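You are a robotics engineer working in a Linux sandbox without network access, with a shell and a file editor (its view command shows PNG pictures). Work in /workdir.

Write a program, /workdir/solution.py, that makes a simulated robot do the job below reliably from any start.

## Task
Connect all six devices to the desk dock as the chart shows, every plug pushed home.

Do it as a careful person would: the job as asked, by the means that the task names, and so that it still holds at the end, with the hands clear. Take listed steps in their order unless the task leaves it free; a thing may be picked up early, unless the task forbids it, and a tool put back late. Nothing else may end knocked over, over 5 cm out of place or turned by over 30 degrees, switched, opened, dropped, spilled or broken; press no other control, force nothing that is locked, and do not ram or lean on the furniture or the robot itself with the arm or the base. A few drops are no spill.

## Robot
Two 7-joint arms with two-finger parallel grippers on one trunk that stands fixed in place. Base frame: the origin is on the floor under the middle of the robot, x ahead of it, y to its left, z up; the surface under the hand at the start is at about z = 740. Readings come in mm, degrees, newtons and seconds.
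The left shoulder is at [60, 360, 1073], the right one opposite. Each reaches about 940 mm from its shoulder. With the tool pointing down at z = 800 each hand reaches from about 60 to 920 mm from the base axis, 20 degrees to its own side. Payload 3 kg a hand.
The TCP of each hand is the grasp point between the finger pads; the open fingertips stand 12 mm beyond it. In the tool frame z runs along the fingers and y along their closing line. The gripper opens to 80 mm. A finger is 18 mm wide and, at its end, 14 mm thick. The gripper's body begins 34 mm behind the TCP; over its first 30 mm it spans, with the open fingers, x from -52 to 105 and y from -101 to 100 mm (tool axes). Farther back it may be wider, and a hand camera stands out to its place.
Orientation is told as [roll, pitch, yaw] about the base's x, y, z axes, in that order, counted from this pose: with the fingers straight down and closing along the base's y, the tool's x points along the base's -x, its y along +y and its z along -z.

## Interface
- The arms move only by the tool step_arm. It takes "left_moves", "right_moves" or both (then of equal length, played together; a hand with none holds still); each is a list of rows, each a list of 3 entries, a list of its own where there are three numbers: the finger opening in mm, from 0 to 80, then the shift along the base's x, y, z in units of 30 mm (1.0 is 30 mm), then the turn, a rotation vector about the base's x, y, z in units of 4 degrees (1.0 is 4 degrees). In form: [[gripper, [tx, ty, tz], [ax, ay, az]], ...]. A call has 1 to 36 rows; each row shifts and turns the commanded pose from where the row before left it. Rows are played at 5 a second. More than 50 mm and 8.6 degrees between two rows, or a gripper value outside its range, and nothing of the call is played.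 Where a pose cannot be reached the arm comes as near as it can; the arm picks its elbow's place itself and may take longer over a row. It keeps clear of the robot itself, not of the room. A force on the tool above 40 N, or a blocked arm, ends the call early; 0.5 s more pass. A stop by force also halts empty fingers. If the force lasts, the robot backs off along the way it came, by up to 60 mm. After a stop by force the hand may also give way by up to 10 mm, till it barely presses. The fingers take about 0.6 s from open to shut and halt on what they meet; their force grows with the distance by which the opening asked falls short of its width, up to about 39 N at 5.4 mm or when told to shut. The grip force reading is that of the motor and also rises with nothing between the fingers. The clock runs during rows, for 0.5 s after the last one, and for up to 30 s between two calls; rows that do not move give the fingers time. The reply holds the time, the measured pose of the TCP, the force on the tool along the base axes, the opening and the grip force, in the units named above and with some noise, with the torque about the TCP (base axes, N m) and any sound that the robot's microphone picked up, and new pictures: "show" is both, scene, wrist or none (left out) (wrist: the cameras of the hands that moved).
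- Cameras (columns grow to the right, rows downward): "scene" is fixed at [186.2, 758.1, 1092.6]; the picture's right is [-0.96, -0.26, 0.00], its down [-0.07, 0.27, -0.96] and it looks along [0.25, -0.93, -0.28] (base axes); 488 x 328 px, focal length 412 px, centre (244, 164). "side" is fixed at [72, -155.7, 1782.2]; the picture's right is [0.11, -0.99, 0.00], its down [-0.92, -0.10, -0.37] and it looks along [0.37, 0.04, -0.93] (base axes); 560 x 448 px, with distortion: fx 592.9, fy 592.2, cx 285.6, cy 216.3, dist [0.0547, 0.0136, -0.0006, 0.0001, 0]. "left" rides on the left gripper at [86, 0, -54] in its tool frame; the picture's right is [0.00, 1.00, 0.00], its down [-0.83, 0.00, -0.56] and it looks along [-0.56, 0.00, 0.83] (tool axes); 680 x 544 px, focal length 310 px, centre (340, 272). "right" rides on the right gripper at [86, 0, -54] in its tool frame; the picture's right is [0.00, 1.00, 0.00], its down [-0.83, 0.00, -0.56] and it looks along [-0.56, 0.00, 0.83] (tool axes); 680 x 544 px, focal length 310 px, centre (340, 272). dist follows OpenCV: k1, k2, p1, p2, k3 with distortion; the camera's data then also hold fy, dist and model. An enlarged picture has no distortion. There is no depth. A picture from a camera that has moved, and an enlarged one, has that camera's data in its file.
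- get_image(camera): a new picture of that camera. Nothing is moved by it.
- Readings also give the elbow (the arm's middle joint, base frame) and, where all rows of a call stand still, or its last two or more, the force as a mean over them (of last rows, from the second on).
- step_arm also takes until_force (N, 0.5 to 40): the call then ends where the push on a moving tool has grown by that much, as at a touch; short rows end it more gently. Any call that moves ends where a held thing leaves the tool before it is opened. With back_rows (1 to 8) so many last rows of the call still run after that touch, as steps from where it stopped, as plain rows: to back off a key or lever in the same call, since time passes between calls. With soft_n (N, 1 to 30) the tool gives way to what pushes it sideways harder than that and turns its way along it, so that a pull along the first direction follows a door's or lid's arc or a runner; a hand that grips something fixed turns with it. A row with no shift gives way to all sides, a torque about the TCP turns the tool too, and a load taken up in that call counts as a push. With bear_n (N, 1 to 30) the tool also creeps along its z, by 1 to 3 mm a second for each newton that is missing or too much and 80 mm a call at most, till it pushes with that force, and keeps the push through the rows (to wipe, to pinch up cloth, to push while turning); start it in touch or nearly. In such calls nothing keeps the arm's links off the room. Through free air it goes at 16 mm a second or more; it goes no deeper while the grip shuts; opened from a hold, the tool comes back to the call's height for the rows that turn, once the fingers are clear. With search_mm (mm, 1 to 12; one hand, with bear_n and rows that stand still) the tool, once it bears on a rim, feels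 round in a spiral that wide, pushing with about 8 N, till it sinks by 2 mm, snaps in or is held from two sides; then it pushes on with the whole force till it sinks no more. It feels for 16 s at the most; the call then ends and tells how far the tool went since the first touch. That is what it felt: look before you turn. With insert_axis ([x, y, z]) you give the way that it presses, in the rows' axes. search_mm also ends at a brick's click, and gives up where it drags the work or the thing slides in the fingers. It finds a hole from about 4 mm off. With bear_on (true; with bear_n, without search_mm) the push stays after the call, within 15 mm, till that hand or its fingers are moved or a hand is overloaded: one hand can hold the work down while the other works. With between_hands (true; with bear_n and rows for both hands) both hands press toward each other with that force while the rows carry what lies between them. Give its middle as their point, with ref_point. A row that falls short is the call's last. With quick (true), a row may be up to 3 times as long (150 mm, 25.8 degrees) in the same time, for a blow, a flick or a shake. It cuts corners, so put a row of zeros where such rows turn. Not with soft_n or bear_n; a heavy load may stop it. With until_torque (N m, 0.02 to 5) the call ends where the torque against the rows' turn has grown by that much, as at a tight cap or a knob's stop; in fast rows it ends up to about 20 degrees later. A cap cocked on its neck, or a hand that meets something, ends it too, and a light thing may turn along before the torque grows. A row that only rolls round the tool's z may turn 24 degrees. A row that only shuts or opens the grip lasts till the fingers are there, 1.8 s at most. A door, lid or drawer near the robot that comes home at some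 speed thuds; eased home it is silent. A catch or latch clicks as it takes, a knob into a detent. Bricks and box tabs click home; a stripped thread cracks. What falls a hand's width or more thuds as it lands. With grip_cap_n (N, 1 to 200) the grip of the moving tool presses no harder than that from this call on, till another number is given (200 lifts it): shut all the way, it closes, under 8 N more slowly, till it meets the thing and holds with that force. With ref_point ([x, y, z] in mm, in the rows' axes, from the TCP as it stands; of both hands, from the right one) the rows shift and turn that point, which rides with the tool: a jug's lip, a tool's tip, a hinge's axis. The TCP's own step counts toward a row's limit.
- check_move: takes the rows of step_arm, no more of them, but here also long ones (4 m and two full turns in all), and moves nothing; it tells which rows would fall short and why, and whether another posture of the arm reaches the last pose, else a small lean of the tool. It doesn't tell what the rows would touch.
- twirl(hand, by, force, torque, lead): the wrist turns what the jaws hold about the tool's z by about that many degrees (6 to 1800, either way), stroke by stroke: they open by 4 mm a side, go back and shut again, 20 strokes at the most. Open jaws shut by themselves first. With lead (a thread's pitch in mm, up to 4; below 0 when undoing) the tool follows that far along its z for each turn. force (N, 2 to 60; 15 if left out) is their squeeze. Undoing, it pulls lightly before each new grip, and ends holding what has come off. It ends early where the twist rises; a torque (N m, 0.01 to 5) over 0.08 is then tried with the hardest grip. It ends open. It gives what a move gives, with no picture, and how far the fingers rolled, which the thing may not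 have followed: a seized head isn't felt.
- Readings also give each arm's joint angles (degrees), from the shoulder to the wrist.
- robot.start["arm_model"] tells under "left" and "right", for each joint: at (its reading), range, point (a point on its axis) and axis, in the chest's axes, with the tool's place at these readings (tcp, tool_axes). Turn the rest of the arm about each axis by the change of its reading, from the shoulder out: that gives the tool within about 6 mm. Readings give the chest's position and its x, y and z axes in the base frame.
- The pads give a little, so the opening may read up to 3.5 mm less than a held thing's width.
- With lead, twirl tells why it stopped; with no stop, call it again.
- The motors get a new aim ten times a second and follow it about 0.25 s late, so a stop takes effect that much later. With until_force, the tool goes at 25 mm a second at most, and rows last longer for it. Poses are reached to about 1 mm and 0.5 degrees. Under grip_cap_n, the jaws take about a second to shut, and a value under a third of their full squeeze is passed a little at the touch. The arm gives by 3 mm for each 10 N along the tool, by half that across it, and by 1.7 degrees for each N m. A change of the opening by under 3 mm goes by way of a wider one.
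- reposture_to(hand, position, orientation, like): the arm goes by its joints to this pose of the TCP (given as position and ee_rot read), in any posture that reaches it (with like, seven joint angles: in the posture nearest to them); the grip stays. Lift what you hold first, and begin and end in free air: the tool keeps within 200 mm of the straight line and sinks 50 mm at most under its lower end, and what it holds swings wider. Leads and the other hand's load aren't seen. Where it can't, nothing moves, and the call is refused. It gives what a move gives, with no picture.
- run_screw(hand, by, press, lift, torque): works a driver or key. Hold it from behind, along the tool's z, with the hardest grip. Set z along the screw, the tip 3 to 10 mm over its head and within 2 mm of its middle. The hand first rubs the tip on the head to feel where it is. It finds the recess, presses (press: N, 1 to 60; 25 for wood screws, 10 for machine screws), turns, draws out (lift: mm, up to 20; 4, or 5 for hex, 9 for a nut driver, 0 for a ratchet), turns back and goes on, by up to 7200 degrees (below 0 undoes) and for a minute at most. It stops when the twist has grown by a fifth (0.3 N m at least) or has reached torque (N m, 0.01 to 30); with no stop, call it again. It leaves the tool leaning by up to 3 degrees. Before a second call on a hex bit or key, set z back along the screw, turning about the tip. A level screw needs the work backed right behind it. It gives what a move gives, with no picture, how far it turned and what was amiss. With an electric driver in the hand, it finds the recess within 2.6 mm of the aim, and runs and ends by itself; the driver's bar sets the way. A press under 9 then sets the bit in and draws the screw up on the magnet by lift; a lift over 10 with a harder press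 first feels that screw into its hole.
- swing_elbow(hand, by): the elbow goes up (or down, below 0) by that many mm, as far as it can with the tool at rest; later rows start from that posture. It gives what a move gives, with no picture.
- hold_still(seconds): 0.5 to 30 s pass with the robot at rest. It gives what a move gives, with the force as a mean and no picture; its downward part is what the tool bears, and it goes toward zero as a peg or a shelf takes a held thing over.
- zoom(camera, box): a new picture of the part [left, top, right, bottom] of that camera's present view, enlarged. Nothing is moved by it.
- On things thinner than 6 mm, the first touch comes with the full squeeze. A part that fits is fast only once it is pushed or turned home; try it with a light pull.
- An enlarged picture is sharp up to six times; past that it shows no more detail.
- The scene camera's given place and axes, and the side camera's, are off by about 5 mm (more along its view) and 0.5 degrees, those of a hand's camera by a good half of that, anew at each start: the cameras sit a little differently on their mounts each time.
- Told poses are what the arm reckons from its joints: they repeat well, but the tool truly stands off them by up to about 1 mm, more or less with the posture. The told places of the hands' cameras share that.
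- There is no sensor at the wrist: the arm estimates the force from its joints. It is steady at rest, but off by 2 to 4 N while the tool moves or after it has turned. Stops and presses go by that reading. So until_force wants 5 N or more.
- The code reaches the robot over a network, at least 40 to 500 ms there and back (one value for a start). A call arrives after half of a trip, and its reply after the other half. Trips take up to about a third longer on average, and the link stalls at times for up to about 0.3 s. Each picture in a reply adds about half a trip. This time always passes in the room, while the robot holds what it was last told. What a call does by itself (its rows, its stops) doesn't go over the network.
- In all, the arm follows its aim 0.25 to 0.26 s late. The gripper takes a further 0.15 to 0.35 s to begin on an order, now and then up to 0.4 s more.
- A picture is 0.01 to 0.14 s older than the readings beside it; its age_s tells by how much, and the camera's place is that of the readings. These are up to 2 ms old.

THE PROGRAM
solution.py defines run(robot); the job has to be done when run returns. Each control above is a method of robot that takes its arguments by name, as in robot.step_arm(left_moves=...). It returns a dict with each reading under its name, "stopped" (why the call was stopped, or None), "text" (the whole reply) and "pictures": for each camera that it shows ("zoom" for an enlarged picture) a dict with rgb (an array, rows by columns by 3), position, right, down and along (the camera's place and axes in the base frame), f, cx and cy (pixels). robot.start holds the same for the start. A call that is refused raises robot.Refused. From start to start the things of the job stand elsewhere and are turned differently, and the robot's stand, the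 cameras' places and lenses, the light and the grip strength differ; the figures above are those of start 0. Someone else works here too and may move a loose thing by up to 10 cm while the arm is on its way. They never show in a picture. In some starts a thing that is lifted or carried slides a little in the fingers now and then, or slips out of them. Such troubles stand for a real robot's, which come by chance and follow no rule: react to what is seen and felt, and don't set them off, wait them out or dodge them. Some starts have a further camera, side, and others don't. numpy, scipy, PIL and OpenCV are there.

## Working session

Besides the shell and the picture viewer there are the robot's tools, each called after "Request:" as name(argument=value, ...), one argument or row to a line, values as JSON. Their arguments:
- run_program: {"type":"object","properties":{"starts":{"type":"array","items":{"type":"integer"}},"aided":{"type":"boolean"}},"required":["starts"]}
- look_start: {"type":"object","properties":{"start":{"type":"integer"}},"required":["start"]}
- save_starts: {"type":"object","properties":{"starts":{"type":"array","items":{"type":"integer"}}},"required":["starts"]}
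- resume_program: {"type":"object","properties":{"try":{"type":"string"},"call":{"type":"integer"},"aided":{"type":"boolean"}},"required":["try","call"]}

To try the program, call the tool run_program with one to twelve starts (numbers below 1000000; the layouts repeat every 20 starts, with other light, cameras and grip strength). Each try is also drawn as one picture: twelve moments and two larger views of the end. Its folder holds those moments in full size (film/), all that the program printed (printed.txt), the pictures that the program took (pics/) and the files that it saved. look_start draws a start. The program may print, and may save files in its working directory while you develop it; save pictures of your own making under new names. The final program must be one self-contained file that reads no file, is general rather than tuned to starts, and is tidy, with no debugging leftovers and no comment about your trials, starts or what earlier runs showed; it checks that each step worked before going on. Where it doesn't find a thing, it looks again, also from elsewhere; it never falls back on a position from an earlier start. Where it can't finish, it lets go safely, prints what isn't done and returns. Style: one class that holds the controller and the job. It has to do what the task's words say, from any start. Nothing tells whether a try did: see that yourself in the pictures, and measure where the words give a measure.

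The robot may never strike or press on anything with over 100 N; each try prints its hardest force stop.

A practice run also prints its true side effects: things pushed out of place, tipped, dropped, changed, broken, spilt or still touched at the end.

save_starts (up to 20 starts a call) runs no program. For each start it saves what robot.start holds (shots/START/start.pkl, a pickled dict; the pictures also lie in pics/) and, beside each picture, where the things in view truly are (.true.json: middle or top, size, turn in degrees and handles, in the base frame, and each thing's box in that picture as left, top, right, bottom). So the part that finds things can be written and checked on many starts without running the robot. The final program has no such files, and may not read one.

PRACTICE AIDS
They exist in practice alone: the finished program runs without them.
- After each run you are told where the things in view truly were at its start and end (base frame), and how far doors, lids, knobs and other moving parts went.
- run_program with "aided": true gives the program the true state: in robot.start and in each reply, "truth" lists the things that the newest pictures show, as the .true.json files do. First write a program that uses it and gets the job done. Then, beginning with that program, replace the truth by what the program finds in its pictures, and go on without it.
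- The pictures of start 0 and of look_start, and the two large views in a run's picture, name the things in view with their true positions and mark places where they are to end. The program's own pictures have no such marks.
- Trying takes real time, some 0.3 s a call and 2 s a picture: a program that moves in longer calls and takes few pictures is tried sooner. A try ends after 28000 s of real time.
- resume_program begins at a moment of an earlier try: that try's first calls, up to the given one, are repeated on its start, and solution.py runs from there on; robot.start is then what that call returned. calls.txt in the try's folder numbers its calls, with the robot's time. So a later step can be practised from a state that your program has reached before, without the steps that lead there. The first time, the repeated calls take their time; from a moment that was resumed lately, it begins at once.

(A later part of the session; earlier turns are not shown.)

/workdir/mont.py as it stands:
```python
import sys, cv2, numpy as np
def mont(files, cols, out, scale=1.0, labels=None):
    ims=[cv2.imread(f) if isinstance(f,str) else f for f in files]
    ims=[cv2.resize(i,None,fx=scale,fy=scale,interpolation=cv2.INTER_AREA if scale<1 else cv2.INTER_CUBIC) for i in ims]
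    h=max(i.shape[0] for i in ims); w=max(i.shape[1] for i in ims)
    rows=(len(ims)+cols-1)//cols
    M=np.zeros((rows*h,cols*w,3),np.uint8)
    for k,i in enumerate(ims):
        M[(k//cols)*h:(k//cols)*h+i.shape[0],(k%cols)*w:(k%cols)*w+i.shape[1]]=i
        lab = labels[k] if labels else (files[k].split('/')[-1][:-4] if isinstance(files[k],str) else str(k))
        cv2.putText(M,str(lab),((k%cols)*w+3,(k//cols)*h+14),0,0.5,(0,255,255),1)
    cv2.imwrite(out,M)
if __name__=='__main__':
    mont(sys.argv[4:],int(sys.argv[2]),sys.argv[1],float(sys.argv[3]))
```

```bash
cd /workdir; sed -n 1,420p dev/p2.py
```

```text
    # ------------------------------------------------------------------ moving

    def pose(self, hand):
        return np.array(self.state[hand + '_position'], float), tool_axes(*self.state[hand + '_ee_rot'])

    def width(self, hand):
        return self.state[hand + '_gripper_width']

    def tucked(self, hand):
        return self.state[hand + '_joint angles'][4] > 12

    def rows(self, hand, poses, pace):
        """Rows that take the hand through the poses, with a pause at each."""
        rows, opening = [], float(self.opening[hand])
        for start, goal in zip([self.pose(hand), *poses], poses):
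            shift, turn = offset(start, goal)
            count = int(max(np.linalg.norm(shift) / pace, np.linalg.norm(turn) / 7)) + 1
            rows += [[opening, (shift / count / 30).tolist(), (turn / count / 4).tolist()]] * count
            rows.append([opening, [0, 0, 0], [0, 0, 0]])
        return rows

    def move(self, hand, *poses, pace=40., **options):
        """Moves through the poses; tells whether that went without a stop."""
        rows = self.rows(hand, poses, pace)
        for first in range(0, len(rows), 36):
            self.state = self.robot.step_arm(**{hand + '_moves': rows[first:first + 36]}, **options)
            if self.state['stopped']:
                return False
        return True

    def shift(self, hand, shift, **options):
        return self.move(hand, moved(self.pose(hand), shift), **options)

    def reach(self, hand, *poses, pace=40., within=4.):
        """Moves through the poses in free air and makes sure that the hand is at the last."""
        for route in (poses, poses[-1:], poses[-1:]):
            if not self.move(hand, *route, pace=pace):
                raise RuntimeError(f"the {hand} hand was stopped: {self.state['stopped']}")
            miss = max(np.linalg.norm(part) for part in offset(self.pose(hand), poses[-1]))
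            if miss < within or miss > 25:
                break
        if miss > 4:
            raise RuntimeError(f'the {hand} hand falls short')

    def set_fingers(self, hand, opening):
        self.opening[hand] = opening
        self.shift(hand, 0)

    def let_go(self, hand, opening, way):
        """Opens the fingers and draws them back along their length."""
        self.set_fingers(hand, opening)
        self.load[hand] = None
        self.shift(hand, -way * self.pose(hand)[1][:, 2], pace=15.)

    def travel(self, hand, goal, *but):
        """Goes to a pose by the shortest way that keeps clear of things."""
        start, cloud, load = self.pose(hand), self.obstacles(*but), self.load[hand]
        opening = max(self.width(hand), self.opening[hand])
        ends = self.clearance([start, goal], opening, cloud, load)
        routes = [[start, *[(np.r_[p[0] - back, p[1], max(p[2], DESK + height)], axes) for p, axes in (start, goal)], goal]
                  for height in ((0, 75, 110) if load else (0, 110, 160, 220, 270)) for back in (0, 25, 60, 120)]
        routes.sort(key=lambda route: sum(np.linalg.norm(b[0] - a[0]) for a, b in zip(route, route[1:])))
        best = None
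        for route in routes:
            route = [start] + [b for a, b in zip(route, route[1:]) if np.linalg.norm(b[0] - a[0]) > 0 or b[1] is not a[1]]
            poses = along(route)
            apart = [np.linalg.norm([p - end[0] for p, _ in poses], axis=1) for end in (start, goal)]
            needed = np.minimum(12, np.minimum(ends[0] + apart[0] / 6, ends[1] + apart[1] / 6) - 1.5)
            lack = (needed - self.clearance(poses, opening, cloud, load)).max()
            if best is None or lack < best[0]:
                best = lack, route
            if lack <= 0:
                break
        self.note('travel', hand, [r[0].round().tolist() for r in best[1][1:]], 'lean', round(lean_of(goal)), 'lack', round(best[0], 1), 'ends', ends.round(1))  #D
        if best[0] > 6:
            raise RuntimeError(f'no free way for the {hand} hand')
        self.reach(hand, *best[1][1:], pace=25. if load else 45.)

    def reposture(self, hand, position, joints):
        """Rises well above the desk, and goes by the joints to that place and posture."""
        x, y, z = self.pose(hand)[0]
        if z < DESK + 245:
            try:
                self.travel(hand, stance((np.clip(x, 420, 480), y, DESK + 260), 0))
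            except RuntimeError:
                self.shift(hand, [-20, 0, 120], pace=15.)
        self.state = self.robot.reposture_to(hand=hand, position=list(position), orientation=[0, 0, 0], like=list(joints))
        if self.state['stopped']:
            raise RuntimeError(f"the {hand} arm was stopped: {self.state['stopped']}")

    def park(self, hand):
        rest = (380, 410 * HANDS[hand], 1150)
        if np.linalg.norm(self.pose(hand)[0] - rest) > 20:
            self.reposture(hand, rest, RESTING)

    def take_over(self, side):
        """Gives the hand of that side, ready for work, while the other gets out of its way."""
        hand, other = ('left', 'right') if side > 0 else ('right', 'left')
        self.park(other)
        if not self.tucked(hand):
            self.reposture(hand, (430, 260 * HANDS[hand], 1020), TUCKED)
        return hand

    def vantage(self, place, yaw, lean, back, height):
        """A roomy pose that has the camera so far behind and above a place, or else farther off."""
        cloud = self.obstacles()
        for extra in range(0, 300, 15):
            eye, axes = stance(place - (back + .7 * extra) * heading(yaw) + (height + extra) * UP, lean, yaw)
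            pose = eye - axes @ CAMERA, axes
            if self.clearance([pose], 80, cloud)[0] > 18:
                break
        return pose

    # ------------------------------------------------------------------ surveying

    def look_with_both(self, x, middle, spread, z, lean):
        for hand in HANDS:
            if self.pose(hand)[0][2] < DESK + 235 or self.tucked(hand):
                self.park(hand)
        self.opening = dict.fromkeys(HANDS, 80.)
        rows = {hand: self.rows(hand, [stance((x, middle + side * spread, z), lean)], 45.) for hand, side in HANDS.items()}
        count = max(map(len, rows.values()))
        self.state = self.robot.step_arm(**{hand + '_moves': own + own[-1:] * (count - len(own)) for hand, own in rows.items()})
        return [self.look(hand) for hand in HANDS]

    def survey(self):
        """Finds the dock, the devices and the plugs, from further places as long as a device is missing."""
        views = self.look_with_both(440, -35, 265, 990, -20) + self.look_with_both(620, -35, 265, 1060, -15)
        for x, spread in ((520, 200), (380, 200), (680, 330), (None, None)):
            if self.confirm(views, self.dock) or self.find_device(views, self.dock, .55):
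                break
            if x is None:
                raise RuntimeError('the dock is not to be seen')
            views += self.look_with_both(x, -35, spread, 1080, -10)
        if self.rail is None:
            self.rail, self.middle = self.dock.pose[0] + self.dock.depth + 8, self.dock.pose[1]
        others = [device for device in self.devices.values() if device is not self.dock]
        for back, spread, lean, least in ((-10, 320, -10, .65), (120, 400, 0, .63), (40, 220, -10, .6), (200, 300, 0, .55)):
            views += self.look_with_both(min(self.rail - back, 740), self.middle, spread, 1060, lean)
            others = [device for device in others if not self.confirm(views, device)]
            others = [device for device in others if not self.find_device(views, device, least)]
            self.note('devices', *[f'{d.name}{d.pose}' for d in self.devices.values()], 'missing', [d.name for d in others])  #D
            if not others:
                break
        self.scan(views, self.desk_area())
        self.note('plugs', *[f'{p.colour}{p.pose.round()}{p.quality:.2f}' for p in self.plugs])  #D

    def desk_area(self):
        return np.array([self.rail - 390, self.rail, self.middle - 590, self.middle + 540])

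    def search_plugs(self, hand, colour):
        """Looks over the hand's half of the desk, from further places as long as a plug is missing."""
        self.opening[hand] = 80.
        for back, across in ((200, 200), (230, 0), (170, 380), (280, 150), (140, 100)):
            if len(self.loose(colour)) == len(self.open_ports(colour)):
                return
            self.travel(hand, stance((max(self.rail - back, 380), self.middle + HANDS[hand] * across, DESK + 235), -10))
            self.scan([self.look(hand)], self.desk_area())

    def locate(self, device):
        """Looks at a device from close by, and searches for it if it isn't where it was; gives the hand."""
        for attempt in range(3):
            if device.pose is not None:
                hand = self.take_over(1 if device is self.dock else device.pose[1] - self.middle)
                self.opening[hand] = 80.
                back = 110 if device.pose[0] > self.rail else 170
                self.travel(hand, self.vantage(spot(device.pose, 0, 0, 0), 0, 6, back, device.height + 120))
                views = [self.look(hand)]
                if self.confirm(views, device):
                    return hand
                if not attempt and self.find_device(views, device):
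                    continue
            self.survey()
        raise RuntimeError(f'the {device.name} is not to be seen')

    # ------------------------------------------------------------------ setting the devices against the rail

    def push_pose(self, device, lean, face):
        """The hand's pose with its fingertips at a face that stands square at that x."""
        tips = 11.7 * np.sin(np.radians(lean)) + 9 * np.cos(np.radians(lean))
        return stance((face - tips, device.pose[1], DESK + (55 if device is self.dock else 45)), lean)

    def plan_push(self, device, opening, first):
        """The x to which the hand can push the device's face from first on, and the least lean for that."""
        flush, cloud = self.rail - device.depth, self.obstacles(device)
        own = placed(device.skin[device.skin[:, 2] > 75], (flush, device.pose[1], 0))[0]
        faces, plans = np.linspace(first - 14, flush, 25), [(0, 0)]
        for lean in (14, 32, 43):
            poses = [self.push_pose(device, lean, face) for face in faces]
            if self.clearance(poses[-1:], opening, own)[0] > 3:
                free = np.cumprod(self.clearance(poses, opening, cloud) > 3).sum()
                plans.append((faces[free - 1] if free else 0, lean))
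        self.note('push plans', device.name, round(flush, 1), np.round(plans).tolist())  #D
        return max(plans, key=lambda plan: min(plan[0], flush - self.slack(device)))

    @staticmethod
    def slack(device):
        """The power bank takes no plug, so it only has to be out of the way."""
        return 18 if device.name == 'power bank' else 0

    def seat(self, device):
        """Pushes a device square against the rail, which then takes the push of its plug."""
        face, slack, device.seated = None, self.slack(device), False
        for _ in range(6):
            hand = self.locate(device)
            gap = self.rail - device.depth - device.pose[0]
            if device.pose[0] > self.rail:
                self.fetch(hand, device)
            elif slack and gap < slack + 3:
                device.seated = True
                return
            elif face is not None and abs(device.pose[2]) < 3 and abs(device.pose[0] - face) < 5 and gap < 7:
                device.pose, device.seated = np.array([face, device.pose[1], 0.]), True
                return
            else:
                face = self.push(hand, device)
                if face is None:
                    return
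        raise RuntimeError(f'the {device.name} does not come to stand against the rail')

    def push(self, hand, device):
        """One push with both fingertips; gives the x at which the face stopped, None if there is no room."""
        flush, yaw, opening = self.rail - device.depth, device.pose[2], min(device.width - 40, 62)
        first = min(device.pose[0] - device.width / 2 * abs(np.sin(np.radians(yaw))), flush)
        farthest, lean = self.plan_push(device, opening, first)
        if farthest < min(first + 6, flush):
            return None
        self.opening[hand] = opening
        self.travel(hand, moved(self.push_pose(device, lean, first - 14), -2 * UP))
        beyond = 50 if device is self.dock else 5 if farthest == flush else 0
        self.shove(hand, (farthest + beyond - first + 14) * AHEAD)
        for drag in range(4):
            face = self.pose(hand)[0][0] - self.push_pose(device, lean, 0)[0][0]
            self.note('pushed', device.name, 'short', round(flush - face, 1), self.state[hand + '_wrist_force'], bool(self.state['stopped']))  #D
            if beyond != 5 or flush - face < 2 or abs(yaw) < 3 or drag == 3:
                break
            # Wedged on a rear corner: draw the front sideways, round that corner.
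            across = np.sign(yaw) * min(flush - face, 10) * device.depth / device.width
            self.shift(hand, (flush + 2 - face) * AHEAD + across * LEFT, pace=2., until_force=16)
            device.pose[1] = self.pose(hand)[0][1]
        self.shift(hand, -25 * AHEAD, pace=15.)
        device.pose = np.array([face, device.pose[1], 0.])
        if device is self.dock:
            self.rail = face + device.depth - 2
        return face

    def shove(self, hand, way):
        """Pushes, rising a little so as not to pin the thing down, and on after a stop while that gains ground."""
        goal = moved(self.pose(hand), way + min(.07 * way[0], 6) * UP)
        for _ in range(6):
            before = self.pose(hand)[0][0]
            if self.move(hand, goal, pace=2.5, until_force=16) or self.pose(hand)[0][0] < before + 2.5:
                return
            if self.pose(hand)[0][0] > goal[0][0] - 7:
                return

    def plan_carry(self, device):
        """A grip from above and a free place before the rail, for a device that stands behind it."""
        box, side = [box for box in device.boxes if box.half.min() > 10][-1], np.sign(device.pose[1] - self.middle)
        whole, fixed = self.obstacles(*self.plugs), self.obstacles(device, *self.plugs)
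        places = [np.array([self.rail - device.depth - gap, self.middle + side * across, 0.])
                  for gap in (8, 30, 55, 80) for across in range(150, 411, 6)]
        best = None
        for lean, short in itertools.product((12, 0, 24, -10), (4, 12)):
            grip = Thing(lean=lean, ahead=box.middle[0] - short * (box.half[0] > 25), above=box.middle[2] + box.half[2] - 21)
            grasp = holding(grip, device.pose, 0)
            room = self.clearance(along([moved(grasp, 50 * UP), grasp]), 80, whole).min()
            load = self.as_load(device, grasp)
            for place in places if room > 2 else []:
                cost = (self.rail - place[0]) / 2 + abs(place[1] - device.pose[1]) / 8 + abs(lean - 12) + short + 40 / room
                if best is None or cost < best[0] - 1:
                    down = holding(grip, place, 0)
                    seated = holding(grip, (self.rail - device.depth - 20, *place[1:]), 0)
                    flank = fixed[(fixed[:, 2] < DESK + 40)]
                    free = min(self.clearance([down, moved(down, 40 * UP)], 80, fixed).min() + 10,
                               self.clearance([down, seated], 0, flank, load).min())
                    cost += 6 * max(24 - free, 0)
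                    if free > 12 and (best is None or cost < best[0]):
                        best = cost, grip, place
        if best is None:
            raise RuntimeError(f'no way to carry the {device.name}')
        return best[1:]

    def fetch(self, hand, device):
        """Lifts a device over the rail and sets it down before it."""
        grip, place = self.plan_carry(device)
        self.note('carry', grip, place)  #D
        ground = np.array([place[0] - 45, self.rail, place[1] - device.width / 2 - 20, place[1] + device.width / 2 + 20])
        for plug in list(self.plugs):
            points = placed(plug.skin, plug.pose)[0, :, :2]
            if ((points > ground[::2]) & (points < ground[1::2])).all(1).any():
                self.clear_away(hand, plug, ground[0] - 25)
        self.opening[hand] = 80.
        self.travel(hand, holding(grip, device.pose, 65))
        if not self.confirm([self.look(hand)], device):
            return
        grasp, down, cloud = holding(grip, device.pose, 0), holding(grip, place, 0), self.obstacles(device)
        load = self.as_load(device, grasp)
        routes = [[moved(pose, height * UP) for pose in (grasp, *via, down)] for height in (68, 80, 95, 130, 146, 190)
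                  for via in ([], [(np.r_[grasp[0][0], down[0][1:]], down[1])], [(np.r_[grasp[0][0] + 15, down[0][1:]], down[1])])]
        route = next((route for route in routes if self.clearance(along(route), 80, cloud, load).min() > 9), routes[-1])
        self.reach(hand, moved(grasp, 42 * UP), within=1.)
        if self.move(hand, grasp, pace=5., until_force=8):
            self.set_fingers(hand, 0)
            self.note('route', [r[0].round().tolist() for r in route], self.width(hand))  #D
            if 30 < self.width(hand) < device.width + 3:
                if self.move(hand, *route, moved(down, 22 * UP), pace=18.):
                    device.pose = place
                elif self.width(hand) > 30:
                    down = grasp
                    self.move(hand, (np.r_[self.pose(hand)[0][:2], route[0][0][2] + 15], self.pose(hand)[1]),
                              moved(route[0], 15 * UP), moved(grasp, 35 * UP), pace=12.)
                if self.width(hand) > 30:
                    self.move(hand, moved(down, -2 * UP), pace=2., until_force=7)
        self.let_go(hand, 80, 50)

    # ------------------------------------------------------------------ picking plugs up and laying them down

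    def plan_grip(self, plug, port):
        """The best grip with which the hand fits at the plug and at the port; with no port, the boot may serve."""
        cloud, best = self.obstacles(plug, port), None
        hanging = [(-BODY - BOOT - d, 0, PORT_HEIGHT - d / 4) for d in range(0, 60, 3)]
        cables = np.vstack([self.cables] + [placed(hanging, other.pose)[0] for other in self.plugged(port)])
        cables = cables[np.linalg.norm(cables - spot(plug.pose, -BODY, 0, 0), axis=1) < 55]
        q = local(cables, plug.pose)
        cables = cables[(np.abs(q[:, 1]) > 6) | (q[:, 0] > -BODY) | (q[:, 2] > 6)]
        for lean, back in itertools.product((6, 14, 22, 28, 32, 36), (12, 16, 20, 24, 26, 28) + (() if port else (42, 44))):
            tips = 12 * np.cos(np.radians(lean)) + 9 * np.sin(np.radians(lean))
            width = plug.lead.width if back <= BODY else BOOT_WIDTH
            if lean > 14 and (back > BODY or abs(plug.pose[2]) > 48):
                continue
            grip = Thing(lean=lean, ahead=-back, above=tips + 1.6 - plug.lead.height / 2, width=width)
            cost = abs(lean - 12) / 4 + abs(back - 15 - lean / 5) / 2
            if port:
                room = self.clearance([holding(grip, self.port_pose(port), PORT_HEIGHT)], width + 2, cloud)[0]
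                cost += 20 / min(room, 6) if room > 1.5 else np.inf
            grasp = holding(grip, plug.pose, plug.axis)
            for gap in (7, 4.5, 2.5) if best is None or cost < best[0] else ():
                room = self.clearance([grasp, moved(grasp, 15 * UP)], width + 2 * gap, cloud).min()
                crossed = min(self.clearance([grasp], opening, cables)[0] for opening in (0, width + 2 * gap)) < 0
                total = cost + 8 / gap + (12 / min(room, 6) if room > 1 else np.inf) + 6 * crossed
                if total < (best[0] if best else np.inf):
                    best = total, Thing(**vars(grip), opening=width + 2 * gap, crossed=crossed)

    def plug_for(self, port):
        """Of a lead's loose plugs, the one at the port's end of it."""
        outward = -port.side if port.device is self.dock else port.side
        return max(self.loose(port.colour), key=lambda plug: plug.pose[1] * outward)

    def sight_plug(self, hand, plug, port):
        """Looks at a plug from close by until it lies where the camera was aimed; gives it as seen."""
        for _ in range(4):
            grip = self.plan_grip(plug, port)
            self.opening[hand], lean = 44., grip.lean if grip else 10
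            place = spot(plug.pose, -BODY / 2, 0, 0)
            self.travel(hand, self.vantage(place, np.clip(plug.pose[2], -45, 45), lean, 100, 125 - 1.5 * lean))
            self.scan([self.look(hand)], np.array([place[0] - 90, min(place[0] + 130, self.rail), place[1] - 140, place[1] + 140]), .42)
            seen = list(self.plugs)
            self.search_plugs(hand, plug.colour)
            if not self.loose(plug.colour):
                break
            old = plug.pose
            plug = self.plug_for(port) if port else min(self.loose(plug.colour), key=lambda p: np.abs(p.pose - old)[:2].sum())
            self.note('sighted', plug.colour, old, '->', plug.pose, round(plug.quality, 2))  #D
            if any(plug is other for other in seen) and np.linalg.norm(plug.pose[:2] - old[:2]) < 35:
                return plug
        raise RuntimeError(f'the {plug.colour} plug is not to be seen')

    def grasp(self, hand, plug, grip):
        """Closes the fingers on a plug, and notes in the grip how it sits in them."""
        grasp = holding(grip, plug.pose, plug.axis)
        self.note('pick', plug.colour, grip)  #D
        self.opening[hand] = grip.opening
        self.travel(hand, moved(grasp, 22 * UP), plug)
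        self.reach(hand, moved(grasp, 14 * UP), within=.8)
        if not self.move(hand, grasp, pace=3., until_force=9):
            self.shift(hand, .7 * UP)
        for second in (False, True):
            if second:
                # A cable may lie beside the plug: close above it.
                self.set_fingers(hand, grip.opening)
                self.move(hand, moved(grasp, 4.2 * UP))
            ahead, _, above = local(self.pose(hand)[0], plug.pose) - plug.axis * UP
            if above > grip.above + 6:
                break
            self.set_fingers(hand, 0)
            self.note('gripped', round(self.width(hand) - grip.width, 1), 'ahead', round(ahead, 1), 'high', round(above - grip.above, 1), self.state[hand + '_wrist_force'])  #D
            if abs(self.width(hand) - grip.width + .8) < (1.5 if grip.width > BOOT_WIDTH else 3):
                grip.ahead, grip.above = ahead, above
                self.plugs = [other for other in self.plugs if other is not plug]
                self.load[hand] = self.as_load(plug, holding(grip, plug.pose, plug.axis))
                self.load[hand].grip = grip
                return
        self.let_go(hand, grip.opening, 35)
        raise RuntimeError(f'the fingers did not close on the {plug.colour} plug alone')

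    def pick(self, hand, plug, grip):
        """Grips and lifts a plug; if a cable lies across its front, it is first drawn out from under that."""
        self.grasp(hand, plug, grip)
        start, cloud = self.pose(hand), self.obstacles()
        draped = np.abs(local(self.cables, plug.pose)[:, :2] - [4, 0]) < [plug.lead.tip + 4, plug.lead.width / 2 + 10]
        self.note('draped', draped.all(1).sum())  #D
        for back in (32, 24, 16) if draped.all(1).sum() > 12 else ():
            drawn = moved(start, 5 * UP - back * heading(plug.pose[2]))
            if drawn[0][0] > 335 and self.clearance(along([start, drawn]), grip.width, cloud, self.load[hand]).min() > .5:
                self.move(hand, drawn, pace=6., until_force=12)
                break
        self.shift(hand, (start[0][2] + PORT_HEIGHT + 18 - plug.axis - self.pose(hand)[0][2]) * UP, pace=12.)
        self.check_hold(hand)

    def check_hold(self, hand):
        load = self.load[hand]
        if self.width(hand) < load.grip.width - 4:
            self.load[hand] = None
            raise RuntimeError(f'the {load.thing.colour} plug slipped out of the fingers')

    def lay_down(self, hand, limit):
        """Lays the held plug on a free spot nearby, with its front short of that x."""
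```

```bash
cd /workdir; sed -n 420,620p dev/p2.py; cat dev/build.py; cat dev/dv.py; cat dev/lg.sh dev/sh.sh
```

```text
        """Lays the held plug on a free spot nearby, with its front short of that x."""
        self.check_hold(hand)
        load = self.load[hand]
        plug, grip = load.thing, load.grip
        x, y = self.pose(hand)[0][:2]
        cloud, best = self.obstacles(), None
        usual = Thing(lean=grip.lean, ahead=-20, above=grip.above)
        for dx, dy in itertools.product(range(0, -101, -20), range(-72, 73, 12)):
            pose = np.array([max(min(x - grip.ahead, limit) + dx, 370), y + dy, 0.])
            room = min(self.clearance([holding(grip, pose, plug.axis)], grip.width + 10, cloud, load)[0],
                       self.clearance([holding(usual, pose, plug.axis)], plug.lead.width + 10, cloud)[0])
            cables = np.abs(local(self.cables, pose)[:, :2] + [BODY / 2, 0]) < [BODY / 2 + 8, plug.lead.width / 2 + 18]
            cost = np.hypot(dx, dy) - 25 * min(room, 6) + min(cables.all(1).sum(), 60)
            if best is None or cost < best[0]:
                best = cost, pose
        plug = self.new_plug(plug.colour, best[1])
        down = holding(grip, plug.pose, plug.axis)
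        self.note('lay down', plug.colour, best)  #D
        self.travel(hand, moved(down, 35 * UP))
        self.reach(hand, moved(down, 14 * UP))
        self.move(hand, down, pace=2.5, until_force=7)
        self.let_go(hand, grip.width + 10, 35)
        self.plugs.append(plug)

    def clear_away(self, hand, plug, limit):
        """Moves a plug that lies in the way, or where it can't be gripped well, to a free spot."""
        plug = self.sight_plug(hand, plug, None)
        grip = self.plan_grip(plug, None)
        if not grip:
            raise RuntimeError(f'the {plug.colour} plug is out of reach of the fingers')
        self.pick(hand, plug, grip)
        self.lay_down(hand, limit)

    # ------------------------------------------------------------------ plugging in

    def connect(self, port):
        if not port.device.seated:
            self.seat(port.device)
        if not port.device.seated:
            raise RuntimeError(f'no room to push the {port.device.name} against the rail')
        hand = self.take_over(port.side)
        self.search_plugs(hand, port.colour)
        if not self.loose(port.colour):
            raise RuntimeError(f'no loose {port.colour} plug is to be seen')
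        plug = self.sight_plug(hand, self.plug_for(port), port)
        if not self.plan_grip(plug, port):
            self.clear_away(hand, plug, self.rail - 150)
            plug = self.sight_plug(hand, self.plug_for(port), port)
        grip = self.plan_grip(plug, port)
        if not grip:
            raise RuntimeError(f'no room for the fingers at the {port.colour} plug')
        self.pick(hand, plug, grip)
        self.line_up(hand, port)
        if not self.push_home(hand, port):
            self.inspect(port, doubtful=True)

    def line_up(self, hand, port):
        """Sights the port over the held plug, and brings the tip before it."""
        grip, tip, device = self.load[hand].grip, LEADS[port.colour].tip, port.device

        def aim(gap, rise=0.):
            return holding(grip, self.port_pose(port), PORT_HEIGHT + rise, tip + gap)
        self.travel(hand, aim(30, 18))
        self.reach(hand, aim(30, -7 - max(grip.lean - 14, 0) / 4))
        self.check_hold(hand)
        (side, up), quality = self.find_port(self.look(hand, spot(self.port_pose(port), 0, 0, PORT_HEIGHT), 4), port, 8)
        self.note('port', port.colour, device.name, round(side, 1), round(up, 1), round(quality, 2))  #D
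        if quality < .55 or abs(up - 1) > 4:
            device.seated = False
            raise RuntimeError(f'the {port.colour} port of the {device.name} is not where it was')
        device.pose[1] += side
        self.reach(hand, aim(15), aim(5), pace=10., within=.7)
        self.check_hold(hand)

    def push_home(self, hand, port):
        """Pushes the held plug in and lets go of it; tells whether it was heard to click."""
        lead, device = LEADS[port.colour], port.device
        home, way = holding(self.load[hand].grip, self.port_pose(port), PORT_HEIGHT), heading(device.pose[2])
        self.move(hand, moved(home, 5 * way), pace=2.5, until_force=24)
        searched = False
        for step in range(10):
            clicked = 'snap' in str(self.state.get('heard'))
            short = (home[0] - self.pose(hand)[0]) @ way
            entered = short < lead.tip - 3
            self.note('INSERT', port.colour, device.name, 'snap', clicked, 'short', (home[0] - self.pose(hand)[0]).round(1), self.state[hand + '_wrist_force'], bool(self.state['stopped']), self.state.get('heard'))  #D
            if clicked or step == 9 or (searched and not entered) or way @ self.state[hand + '_wrist_force'] < -26:
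                break
            if entered:
                self.shift(hand, 2.5 * way)
            else:
                self.shift(hand, 0, bear_n=20, search_mm=5, insert_axis=way.tolist())
                searched = True
        port.filled, device.seated = clicked or entered, device.seated and short > -9
        if not port.filled:
            self.shift(hand, -25 * way, pace=8.)
            raise RuntimeError(f'the {port.colour} plug does not enter the port of the {device.name}')
        self.let_go(hand, lead.width + 5, 35)
        return clicked

    def inspect(self, port, doubtful=False):
        """Tells whether all is well at a filled port. An empty port is noted, a plug that stands out is pushed in."""
        least = -6 if port.pressed else -3.5
        for again in (False, True):
            if again:
                self.locate(port.device)
            hand, home = self.take_over(port.side), self.port_pose(port)
            self.opening[hand] = 44.
            self.travel(hand, self.vantage(spot(home, -BODY / 2, 0, 0), 0, 14, 110, 135))
            view = self.look(hand)
            if self.find_port(view, port, 8)[1] > .85:
                port.filled = port.pressed = False
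                return False
            plug = self.fit_plug([view], self.new_plug(port.colour, home, PORT_HEIGHT), self.standing(), (3.5, 2.5, 1.5, 1))
            ahead, side, _ = local(spot(plug.pose, 0, 0, 0), home)
            seen = plug.quality > .33 and abs(side) < 4
            self.note('inspect', port.colour, port.device.name, round(ahead, 1), round(side, 1), round(plug.pose[2] - home[2]), round(plug.quality, 2))  #D
            if seen and least < ahead < 8:
                break
        if not seen or ahead < -plug.lead.tip:
            print(f'The {port.colour} plug in the {port.device.name} is not clearly seen.')
            return True
        if ahead > least and not doubtful:
            return True
        plug.pose = np.r_[spot(home, ahead, 0, 0)[:2], home[2]]
        grip, port.pressed = self.plan_grip(plug, port), True
        if grip:
            self.grasp(hand, plug, grip)
            self.push_home(hand, port)
        return False

    # ------------------------------------------------------------------ the job

    def attempt(self, step, *things):
        """Runs a step and gives its result; if it fails, says why and frees the hands."""
        try:
            return step(*things)
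        except (RuntimeError, self.robot.Refused) as trouble:
            print(f'{self.state["time"]:.0f} s: {trouble}')
            self.note('TROUBLE', trouble)  #D
        for hand in HANDS:
            try:
                if self.load[hand]:
                    self.lay_down(hand, self.rail - 150)
            except (RuntimeError, self.robot.Refused):
                if self.load[hand]:
                    self.shift(hand, (DESK + 17 - self.pose(hand)[0][2]) * UP, pace=4., until_force=7)
                    self.let_go(hand, self.width(hand) + 10, 40)

    def drawback(self, port):
        """What speaks against doing this port next. A lead goes into the dock first, inner leads before the
        outer ones that loop round them, and no lead should come to lie on another's plug."""
        hand = 'left' if port.side > 0 else 'right'
        early = port.device is not self.dock and len(self.open_ports(port.colour)) > 1
        cost = 150 * early + 60 * port.tries + 25 * (not self.tucked(hand)) - abs(port.socket) / 5
        if self.loose(port.colour) and port.device.pose is not None:
            plug, pose = self.plug_for(port), self.port_pose(port)
            bends = [spot(pose, -20, 0, 0), spot(pose, -90, 0, 0), spot(plug.pose, -60, 0, 0)]
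            lead = np.vstack([np.linspace(a, b, 12) for a, b in zip(bends, bends[1:])])
            cost += (pose[0] - plug.pose[0]) / 50
            cost += sum(max(32 - np.linalg.norm(lead - spot(other.pose, -BODY / 2, 0, 0), axis=1).min(), 0)
                        for other in self.plugs if other is not plug)
        return cost

    def seat_all(self):
        """Seats the dock, then side by side the devices, the foremost first."""
        others = sorted(self.standing(self.dock), key=lambda d: d.pose[0] if d.pose[0] < self.rail else 0)
        left = [device for device in others if device.pose[1] > self.middle]
        right = [device for device in others if device.pose[1] <= self.middle]
        for device in [self.dock] + 2 * left + 2 * right:
            if not device.seated:
                self.attempt(self.seat, device)

    def work(self):
        for _ in range(2):
            if self.rail is None:
                self.attempt(self.survey)
        for _ in range(4 if self.rail else 0):
            if not all(port.filled for port in self.ports):
                self.seat_all()
            while ports := [port for port in self.ports if not port.filled and port.tries < 5]:
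                port = min(ports, key=self.drawback)
                self.note('NEXT', port.colour, port.device.name, *[f'{p.colour[:3]}{self.drawback(p):.0f}' for p in ports])  #D
                port.tries += 1
                self.attempt(self.connect, port)
            first = 1 if self.tucked('left') else -1
            filled = sorted((p for p in self.ports if p.filled), key=lambda p: (-first * p.side, -first * self.port_pose(p)[1]))
            if all([self.attempt(self.inspect, port) for port in filled]):
                break
        for hand in HANDS:
            self.attempt(self.park, hand)
        for port in self.ports:
            if not port.filled:
                print(f'Not done: the {port.colour} plug in the {port.device.name}.')


def run(robot):
    DockJob(robot).work()
import sys
src=open('/workdir/dev/p1.py').read()+open('/workdir/dev/p2.py').read()
if sys.argv[1:]==['final']:
    src=''.join(l for l in src.splitlines(True) if not l.rstrip().endswith('#D'))
else:
    src+=open('/workdir/dev/dbg.py').read()
compile(src,'solution.py','exec')
open('/workdir/solution.py','w').write(src); print(len(src.splitlines()),'lines')
import pickle,sys,time,functools,os,glob
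sys.path.insert(0,'/workdir')
from mont import mont
exec(open('/workdir/dev/p1.py').read()+open('/workdir/dev/p2.py').read())
np.set_printoptions(suppress=True,precision=2,linewidth=200)
DockJob.note=lambda s,*a: print(*a) if getattr(s,'loud',0) else None
def raw(run,n):
    d=pickle.load(open(f'/workdir/runs/{run}/x_{n}.pkl','rb'))
    u,_,vt=np.linalg.svd(np.array([d['right'],d['down'],d['along']],float))
    return Thing(rgb=d['rgb'],eye=np.array(d['position'],float),axes=u@vt,f=d['f'],centre=np.array([d['cx'],d['cy']]),pose=(d['tcp'],d['R']),opening=d['w'],truth=d['truth'],hand=d['cam'],load=None)
def gam(im,g=0.7): return np.ascontiguousarray((255*(np.clip(im,0,255)/255.)**g).astype(np.uint8))
def newjob(): return DockJob(Thing(start={}))
def rdir(run): return sorted(glob.glob(f'/workdir/runs/{run}*' if '_' not in str(run) else '/workdir/runs/'+run.replace('_','_start')))[0]
def load(run,n,after=False):
    """view n of a run and the job as it was then (after: as at the next view)"""
    R=rdir(run); d=pickle.load(open(f'{R}/v{n:03d}.pkl','rb')); J=newjob(); s=d['job']
    if after and os.path.exists(f'{R}/v{n+1:03d}.pkl'): s=pickle.load(open(f'{R}/v{n+1:03d}.pkl','rb'))['job']
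    for k,(p,se) in s['dev'].items(): J.devices[k].pose,J.devices[k].seated=p,se
    for c,p,q in s['plugs']: J.plugs.append(J.new_plug(c,p)); J.plugs[-1].quality=q
    for p,f in zip(J.ports,s['filled']): p.filled=f
    J.rail,J.middle,J.mount,J.grey,J.cables=s['rail'],s['middle'],s['mount'],s['grey'],s['cables']
    v=Thing(**d['view']); v.rgb=cv2.imdecode(v.rgb,1)[:,:,::-1].copy(); v.truth=d['truth']
    return J,J.develop(v)
def draw(v,things,im=None,sc=1):
    if im is None: im=cv2.resize(gam(v.rgb[:,:,::-1]),None,fx=sc,fy=sc,interpolation=cv2.INTER_CUBIC)
    for t in things:
        if t.pose is None: continue
        for b in (t.boxes if hasattr(t,'name') else t.boxes[:2]):
            p,n=outline(b,local(v.eye,t.pose),2)
            for e in p.reshape(-1,2,3):
                if ((placed(e,t.pose)[0]-v.eye)@v.axes[2]).min()<10: continue
                u=(project(v,placed(e,t.pose))[0]+.5)*sc-.5
                if np.abs(u).max()<3000: cv2.line(im,tuple((u[0]*16).astype(int)),tuple((u[1]*16).astype(int)),(255,0,255),1,cv2.LINE_AA,4)
    return im
#!/bin/bash
# summary of runs
for r in /workdir/runs/$1*; do echo "== $(basename $r) $(tail -1 $r/printed.txt)"; python3 - $r <<'P'
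import sys,re
L=open(sys.argv[1]+'/log.txt').read().split('\n'); o=[]; t=0; v=0
for l in L:
    m=re.match(r'\s+#(\d+) t([\d.]+)',l)
    if m:
        t=float(m[2]); n=m[1]
        if 'passed its limit' in l or 'block' in l: o.append(f'[STOP#{n}]')
        h=re.search(r"heard[^']*",l)
        if h and 'snap' not in h[0]: o.append(f'[{h[0]}#{n}]')
    w=l.split()
    if not w: continue
    if w[0]=='VIEW': v=w[1]
    if w[0]=='TROUBLE': o.append(f'\n  !! t{t:.0f} #{n} v{v} {l[8:120]}\n')
    if w[0]=='carry': o.append('CARRY')
    if w[0]=='lay': o.append('LAY')
    if w[0]=='draped' and int(w[1])>12: o.append(f'dr{w[1]}')
    if w[0]=='NEXT': o.append(f'{w[1][:3]}/{w[2][:3]}')
    if w[0]=='port' and (float(w[-1])<.85 or abs(float(w[-3]))>3.5): o.append(f'port(v{v} {" ".join(w[-3:])})')
    if w[0]=='INSERT' and 'False short' in l: o.append('~')
    if w[0]=='inspect' and (float(w[-1])<.36 or not -3.5<float(w[-4])<5): o.append(f'insp(v{v} {w[1][:3]} {" ".join(w[-4:])})')
print(' ',*o)
P
done
#!/bin/bash
awk -v a=$2 -v b=$3 '{ if (match($0,/#[0-9]+ t/)) n=substr($0,RSTART+1,RLENGTH-3)+0; if (n>=a && n<=b) print }' /workdir/runs/${1/_/_start}/log.txt | sed -E 's/stopped in row ([0-9]+) \(\w+ hand\): the force on the tool/STOP\1/; s/ el\[[^]]*\]//; s/ q\[[^]]*\]//; s/changed by as much as was aske.*//; s/^ +//' | cut -c1-${4:-170}
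```

```bash
cd /workdir; ls; ls -d */019* 2>/dev/null | head -20; sh dev/sh.sh 019_56 0 400 200 | tail -60
```

```text
dev
mont.py
pics
runs
shots
solution.py
start0
v
runs/019_start52
runs/019_start53
runs/019_start54
runs/019_start55
runs/019_start56
runs/019_start57
runs/019_start58
runs/019_start59
runs/019_start60
runs/019_start63
runs/019_start65
runs/019_start70
NEXT yellow router yel181
travel left [[744.0, 161.0, 947.0]] lean 6 lack -18.0 ends [30. 30.]
#238 t387.3 l n2 p[743.7, 160.0, 947.5] r[0.1, -6.1, 0.1] F[0.4, 0.4, 0.4] w79.5  
VIEW 47 #239 cpu 63
confirm router [763.1 160.7  12.7] -> [762.9 160.7  12.7] 0.63
TROUBLE no way to carry the router
NEXT yellow router yel241
travel left [[744.0, 161.0, 947.0]] lean 6 lack -18.0 ends [30. 30.]
#240 t388.8 l n2 p[744.4, 161.1, 947.5] r[-0.1, -5.6, 0.1] F[1.0, 0.3, -0.6] w79.5  
VIEW 48 #241 cpu 63
confirm router [762.9 160.7  12.7] -> [762.9 160.7  12.7] 0.64
TROUBLE no way to carry the router
travel left [[603.0, 169.0, 858.0]] lean 14 lack -2.4 ends [30.  21.8]
#242 t390.9 l n5 p[602.7, 169.0, 858.3] r[-0.2, -14.1, -0.2] F[-0.3, -0.3, 0.8] w43.5  
VIEW 49 #243 cpu 64
inspect blue drive 1.2 0.8 1 0.71
travel left [[630.0, -15.0, 843.0]] lean 14 lack -2.0 ends [22.4 30. ]
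#244 t393.0 l n6 p[629.7, -15.9, 842.9] r[0.1, -13.9, -0.1] F[-0.3, 0.7, 1.1] w43.5  
VIEW 50 #245 cpu 64
inspect black dock 0.4 0.2 0 0.4
travel left [[630.0, -53.0, 843.0]] lean 14 lack -18.0 ends [30. 30.]
#246 t394.4 l n2 p[629.7, -53.5, 843.6] r[-0.1, -14.1, 0.1] F[-0.4, 1.1, -0.5] w43.5  
VIEW 51 #247 cpu 64
inspect blue dock -0.2 0.3 0 0.67
travel left [[630.0, -91.0, 843.0]] lean 14 lack -18.0 ends [30. 30.]
#248 t395.7 l n2 p[630.2, -91.4, 843.5] r[0.2, -14.0, 0.1] F[-1.5, 0.6, 0.6] w43.5  
VIEW 52 #249 cpu 64
inspect yellow dock 0.4 0.0 0 0.52
travel left [[480.0, -91.0, 1000.0]] lean 0 lack -18.0 ends [30. 30.]
#250 t397.8 l n6 p[480.4, -91.3, 1000.2] r[-0.3, -0.4, -0.1] F[0.5, 0.8, 0.6] w43.5  
#251 t401.7 l n0 p[379.9, 409.9, 1149.6] r[0.0, 0.1, -0.2] F[0.2, 0.2, 1.0] w43.5  
#252 t404.3 r n0 p[429.5, -259.9, 1020.4] r[0.2, 0.1, 0.0] F[0.2, 1.3, 2.8] w25.0  
travel right [[630.0, -129.0, 843.0]] lean 14 lack -18.0 ends [30. 30.]
#253 t406.6 r n8 p[630.4, -128.7, 843.2] r[-0.2, -13.9, 0.0] F[1.7, 1.6, 1.8] w44.0  
VIEW 53 #254 cpu 65
inspect white dock 0.4 0.0 -1 0.56
travel right [[630.0, -167.0, 843.0]] lean 14 lack -18.0 ends [30. 30.]
#255 t407.9 r n2 p[629.3, -168.0, 843.0] r[-0.1, -14.0, -0.1] F[0.5, -0.7, 2.1] w44.0  
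VIEW 54 #256 cpu 65
inspect red dock 0.5 -0.9 0 0.42
travel right [[619.0, -205.0, 858.0]] lean 14 lack -18.0 ends [30. 30.]
#257 t409.3 r n2 p[619.7, -205.2, 858.3] r[0.0, -14.3, 0.4] F[1.5, 0.0, 3.1] w44.0  
VIEW 55 #258 cpu 65
inspect green dock 0.7 -0.3 0 0.57
travel right [[624.0, -305.0, 858.0]] lean 14 lack -6.6 ends [30.  18.6]
#259 t411.0 r n4 p[623.7, -305.0, 858.4] r[0.0, -14.2, -0.1] F[1.7, 0.8, 1.3] w44.0  
VIEW 56 #260 cpu 66
inspect green speaker 0.2 0.3 0 0.78
travel right [[618.0, -399.0, 873.0]] lean 14 lack -6.7 ends [18.7 26.4]
#261 t412.8 r n4 p[618.4, -397.9, 873.3] r[0.2, -13.6, -0.1] F[2.6, 1.6, 1.3] w44.0  
VIEW 57 #262 cpu 66
inspect red microphone 0.5 1.1 0 0.45
travel right [[620.0, -495.0, 843.0]] lean 14 lack -8.8 ends [25.9 20.8]
#263 t414.8 r n4 p[619.2, -495.3, 843.5] r[-0.2, -14.1, 0.0] F[1.7, -0.3, 1.4] w44.0  
VIEW 58 #264 cpu 66
inspect white projector -0.4 -0.0 0 0.63
travel right [[480.0, -495.0, 1000.0]] lean 0 lack -8.9 ends [20.9 30. ]
#265 t416.9 r n6 p[480.4, -494.8, 1000.3] r[-0.1, -0.2, 0.1] F[2.0, -0.9, 0.0] w44.0  
#266 t420.1 r n0 p[380.1, -409.9, 1150.2] r[-0.1, -0.2, -0.3] F[3.4, -0.2, 1.8] w44.0  
END {'dock': (array([ 657.3, -110.3,    0. ]), np.True_), 'speaker': (array([ 661.9, -305.2,    0. ]), np.True_), 'projector': (array([ 647.1, -494.6,    0. ]), np.True_), 'drive': (array([641.4, 168.
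```

```bash
cd /workdir; grep -n "VIEW\|carry\|TROUBLE\|pushed\|confirm\|NEXT" runs/019_start56/log.txt | head -90 | cut -c1-170; ls runs/019_start56 | head -30; cat dev/sv.py
```

```text
3:VIEW 0 #2 cpu 1
4:VIEW 1 #3 cpu 1
7:VIEW 2 #5 cpu 1
8:VIEW 3 #6 cpu 1
12:VIEW 4 #8 cpu 2
13:VIEW 5 #9 cpu 2
32:VIEW 6 #13 cpu 28
33:confirm dock [ 656.6 -110.2    0.1] -> [ 657.2 -109.2   -0.1] 0.7
39:pushed dock short 7.3 [-2.1, 1.0, 0.5] True
43:VIEW 7 #19 cpu 28
44:confirm dock [ 657.3 -109.2    0. ] -> [ 657.5 -109.8   -0.3] 0.7
47:VIEW 8 #21 cpu 28
48:confirm router [763.9 161.1  13.2] -> [763.3 160.7  13. ] 0.65
49:TROUBLE no way to carry the router
52:VIEW 9 #23 cpu 29
53:confirm power bank [631.5  92.9 -10.1] -> [631.7  94.5 -13.7] 0.68
58:pushed power bank short 5.6 [-3.1, 0.4, 1.0] False
62:VIEW 10 #28 cpu 29
63:confirm power bank [649.6  94.5   0. ] -> [649.8  89.1  -3.8] 0.65
66:VIEW 11 #30 cpu 29
67:confirm drive [640.1 167.4   1.2] -> [641.9 168.4   0.2] 0.65
72:pushed drive short 0.9 [-1.7, 1.4, 0.2] True
76:VIEW 12 #35 cpu 29
77:confirm drive [641.4 168.4   0. ] -> [643.6 169.   -0.6] 0.66
80:VIEW 13 #37 cpu 30
81:confirm router [763.3 160.7  13. ] -> [762.9 160.7  12.5] 0.65
82:TROUBLE no way to carry the router
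89:VIEW 14 #42 cpu 30
90:confirm microphone [ 770.6 -376.7  -20.8] -> [ 774.6 -375.7  -24.1] 0.65
91:carry namespace(lean=12, ahead=np.float64(36.0), above=np.float64(155.0)) [ 659.3 -398.2    0. ]
94:VIEW 15 #44 cpu 30
95:confirm microphone [ 774.6 -375.7  -24.1] -> [ 770.8 -374.7  -22.4] 0.79
106:VIEW 16 #53 cpu 31
107:confirm microphone [ 659.3 -398.2    0. ] -> [ 662.7 -399.2    1.4] 0.66
111:VIEW 17 #55 cpu 31
112:confirm projector [ 636.8 -494.4    1.5] -> [ 634.4 -495.2    1.1] 0.79
117:pushed projector short 0.2 [-1.1, -0.3, 0.8] True
121:VIEW 18 #60 cpu 31
122:confirm projector [ 647.1 -495.2    0. ] -> [ 644.1 -494.2   -0.4] 0.81
125:VIEW 19 #62 cpu 32
126:confirm speaker [ 650.1 -289.7  -14.1] -> [ 650.1 -290.3  -14.6] 0.79
131:pushed speaker short -0.6 [-3.8, 0.2, 1.2] True
135:VIEW 20 #67 cpu 32
136:confirm speaker [ 661.9 -290.3    0. ] -> [ 662.1 -304.7    0. ] 0.8
140:VIEW 21 #69 cpu 33
141:confirm speaker [ 662.1 -304.6    0. ] -> [ 662.7 -305.     0.3] 0.77
144:VIEW 22 #71 cpu 33
145:confirm microphone [ 662.7 -399.2    1.4] -> [ 662.1 -398.    -0.3] 0.7
150:pushed microphone short 0.5 [-0.8, 1.3, -0.6] True
154:VIEW 23 #76 cpu 33
155:confirm microphone [ 666.8 -398.     0. ] -> [ 668.  -397.6   -1.1] 0.7
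156:NEXT green dock bla28 blu20 blu164 yel24 yel176 whi-2 whi147 red-9 red141 gre-18 gre132
159:VIEW 24 #78 cpu 34
178:VIEW 25 #86 cpu 37
187:NEXT green speaker bla27 blu20 blu164 yel24 yel176 whi-2 whi147 red-9 red141 gre-18
190:VIEW 26 #94 cpu 38
207:VIEW 27 #102 cpu 41
216:NEXT red dock bla27 blu20 blu164 yel24 yel176 whi-2 whi147 red-9 red141
219:VIEW 28 #110 cpu 42
237:VIEW 29 #118 cpu 44
244:NEXT red microphone bla27 blu20 blu164 yel24 yel176 whi-2 whi147 red-9
247:VIEW 30 #124 cpu 44
264:VIEW 31 #132 cpu 47
271:NEXT white dock bla27 blu20 blu164 yel24 yel176 whi-2 whi147
274:VIEW 32 #138 cpu 47
292:VIEW 33 #146 cpu 49
301:NEXT white projector bla25 blu19 blu164 yel24 yel176 whi-3
304:VIEW 34 #154 cpu 50
320:VIEW 35 #162 cpu 51
328:NEXT blue dock bla25 blu19 blu164 yel24 yel176
335:VIEW 36 #172 cpu 52
353:VIEW 37 #181 cpu 54
360:NEXT black dock bla-17 blu-11 yel-1 yel151
363:VIEW 38 #187 cpu 55
381:VIEW 39 #197 cpu 57
388:NEXT blue drive blu-11 yel-1 yel151
391:VIEW 40 #203 cpu 58
407:VIEW 41 #211 cpu 60
414:NEXT yellow dock yel-1 yel151
417:VIEW 42 #217 cpu 60
434:VIEW 43 #227 cpu 61
441:NEXT yellow router yel1
444:VIEW 44 #233 cpu 62
445:confirm router [762.9 160.7  12.5] -> [763.3 160.7  13. ] 0.64
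446:TROUBLE no way to carry the router
447:NEXT yellow router yel61
450:VIEW 45 #235 cpu 62
451:confirm router [763.3 160.7  13. ] -> [762.9 160.7  12.5] 0.64
452:TROUBLE no way to carry the router
453:NEXT yellow router yel121
calls.txt
film
film.png
log.txt
pics
printed.txt
solution.py
v000.pkl
v001.pkl
v002.pkl
v003.pkl
v004.pkl
v005.pkl
v006.pkl
v007.pkl
v008.pkl
v009.pkl
v010.pkl
v011.pkl
v012.pkl
v013.pkl
v014.pkl
v015.pkl
v016.pkl
v017.pkl
v018.pkl
v019.pkl
v020.pkl
v021.pkl
v022.pkl
# sv.py cols scale run:n[,n..] ... ; overlay of the model as it was after the view (p: plain)
from dv import *
cols,sc=int(sys.argv[1]),float(sys.argv[2]); ims=[];L=[]
for a in sys.argv[3:]:
    run,ns=a.split(':')
    for n in ns.split(','):
        plain=n.endswith('p'); before=n.endswith('b'); n=int(n.rstrip('pb')); J,v=load(run,n,not before)
        th=[] if plain else J.standing()+J.plugs+J.plugged()
        if v.load and not plain and hasattr(v.load,'grip'):
            g=v.load.grip; R=v.pose[1]; yaw=np.degrees(np.arctan2(-R[0,1],R[1,1])); p=v.pose[0]-heading(yaw)*g.ahead
            th=[J.new_plug(v.load.thing.colour,(p[0],p[1],yaw),p[2]-g.above-DESK)]
        ims.append(draw(v,th)[::-1,::-1].copy()); L.append(f'{run}:{n}')
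mont(ims,cols,'/workdir/v/a.png',sc,L)
```

```bash
cd /workdir/dev; python sv.py 2 1 019_56:8,13,4,44
```

```text
(no output)
```

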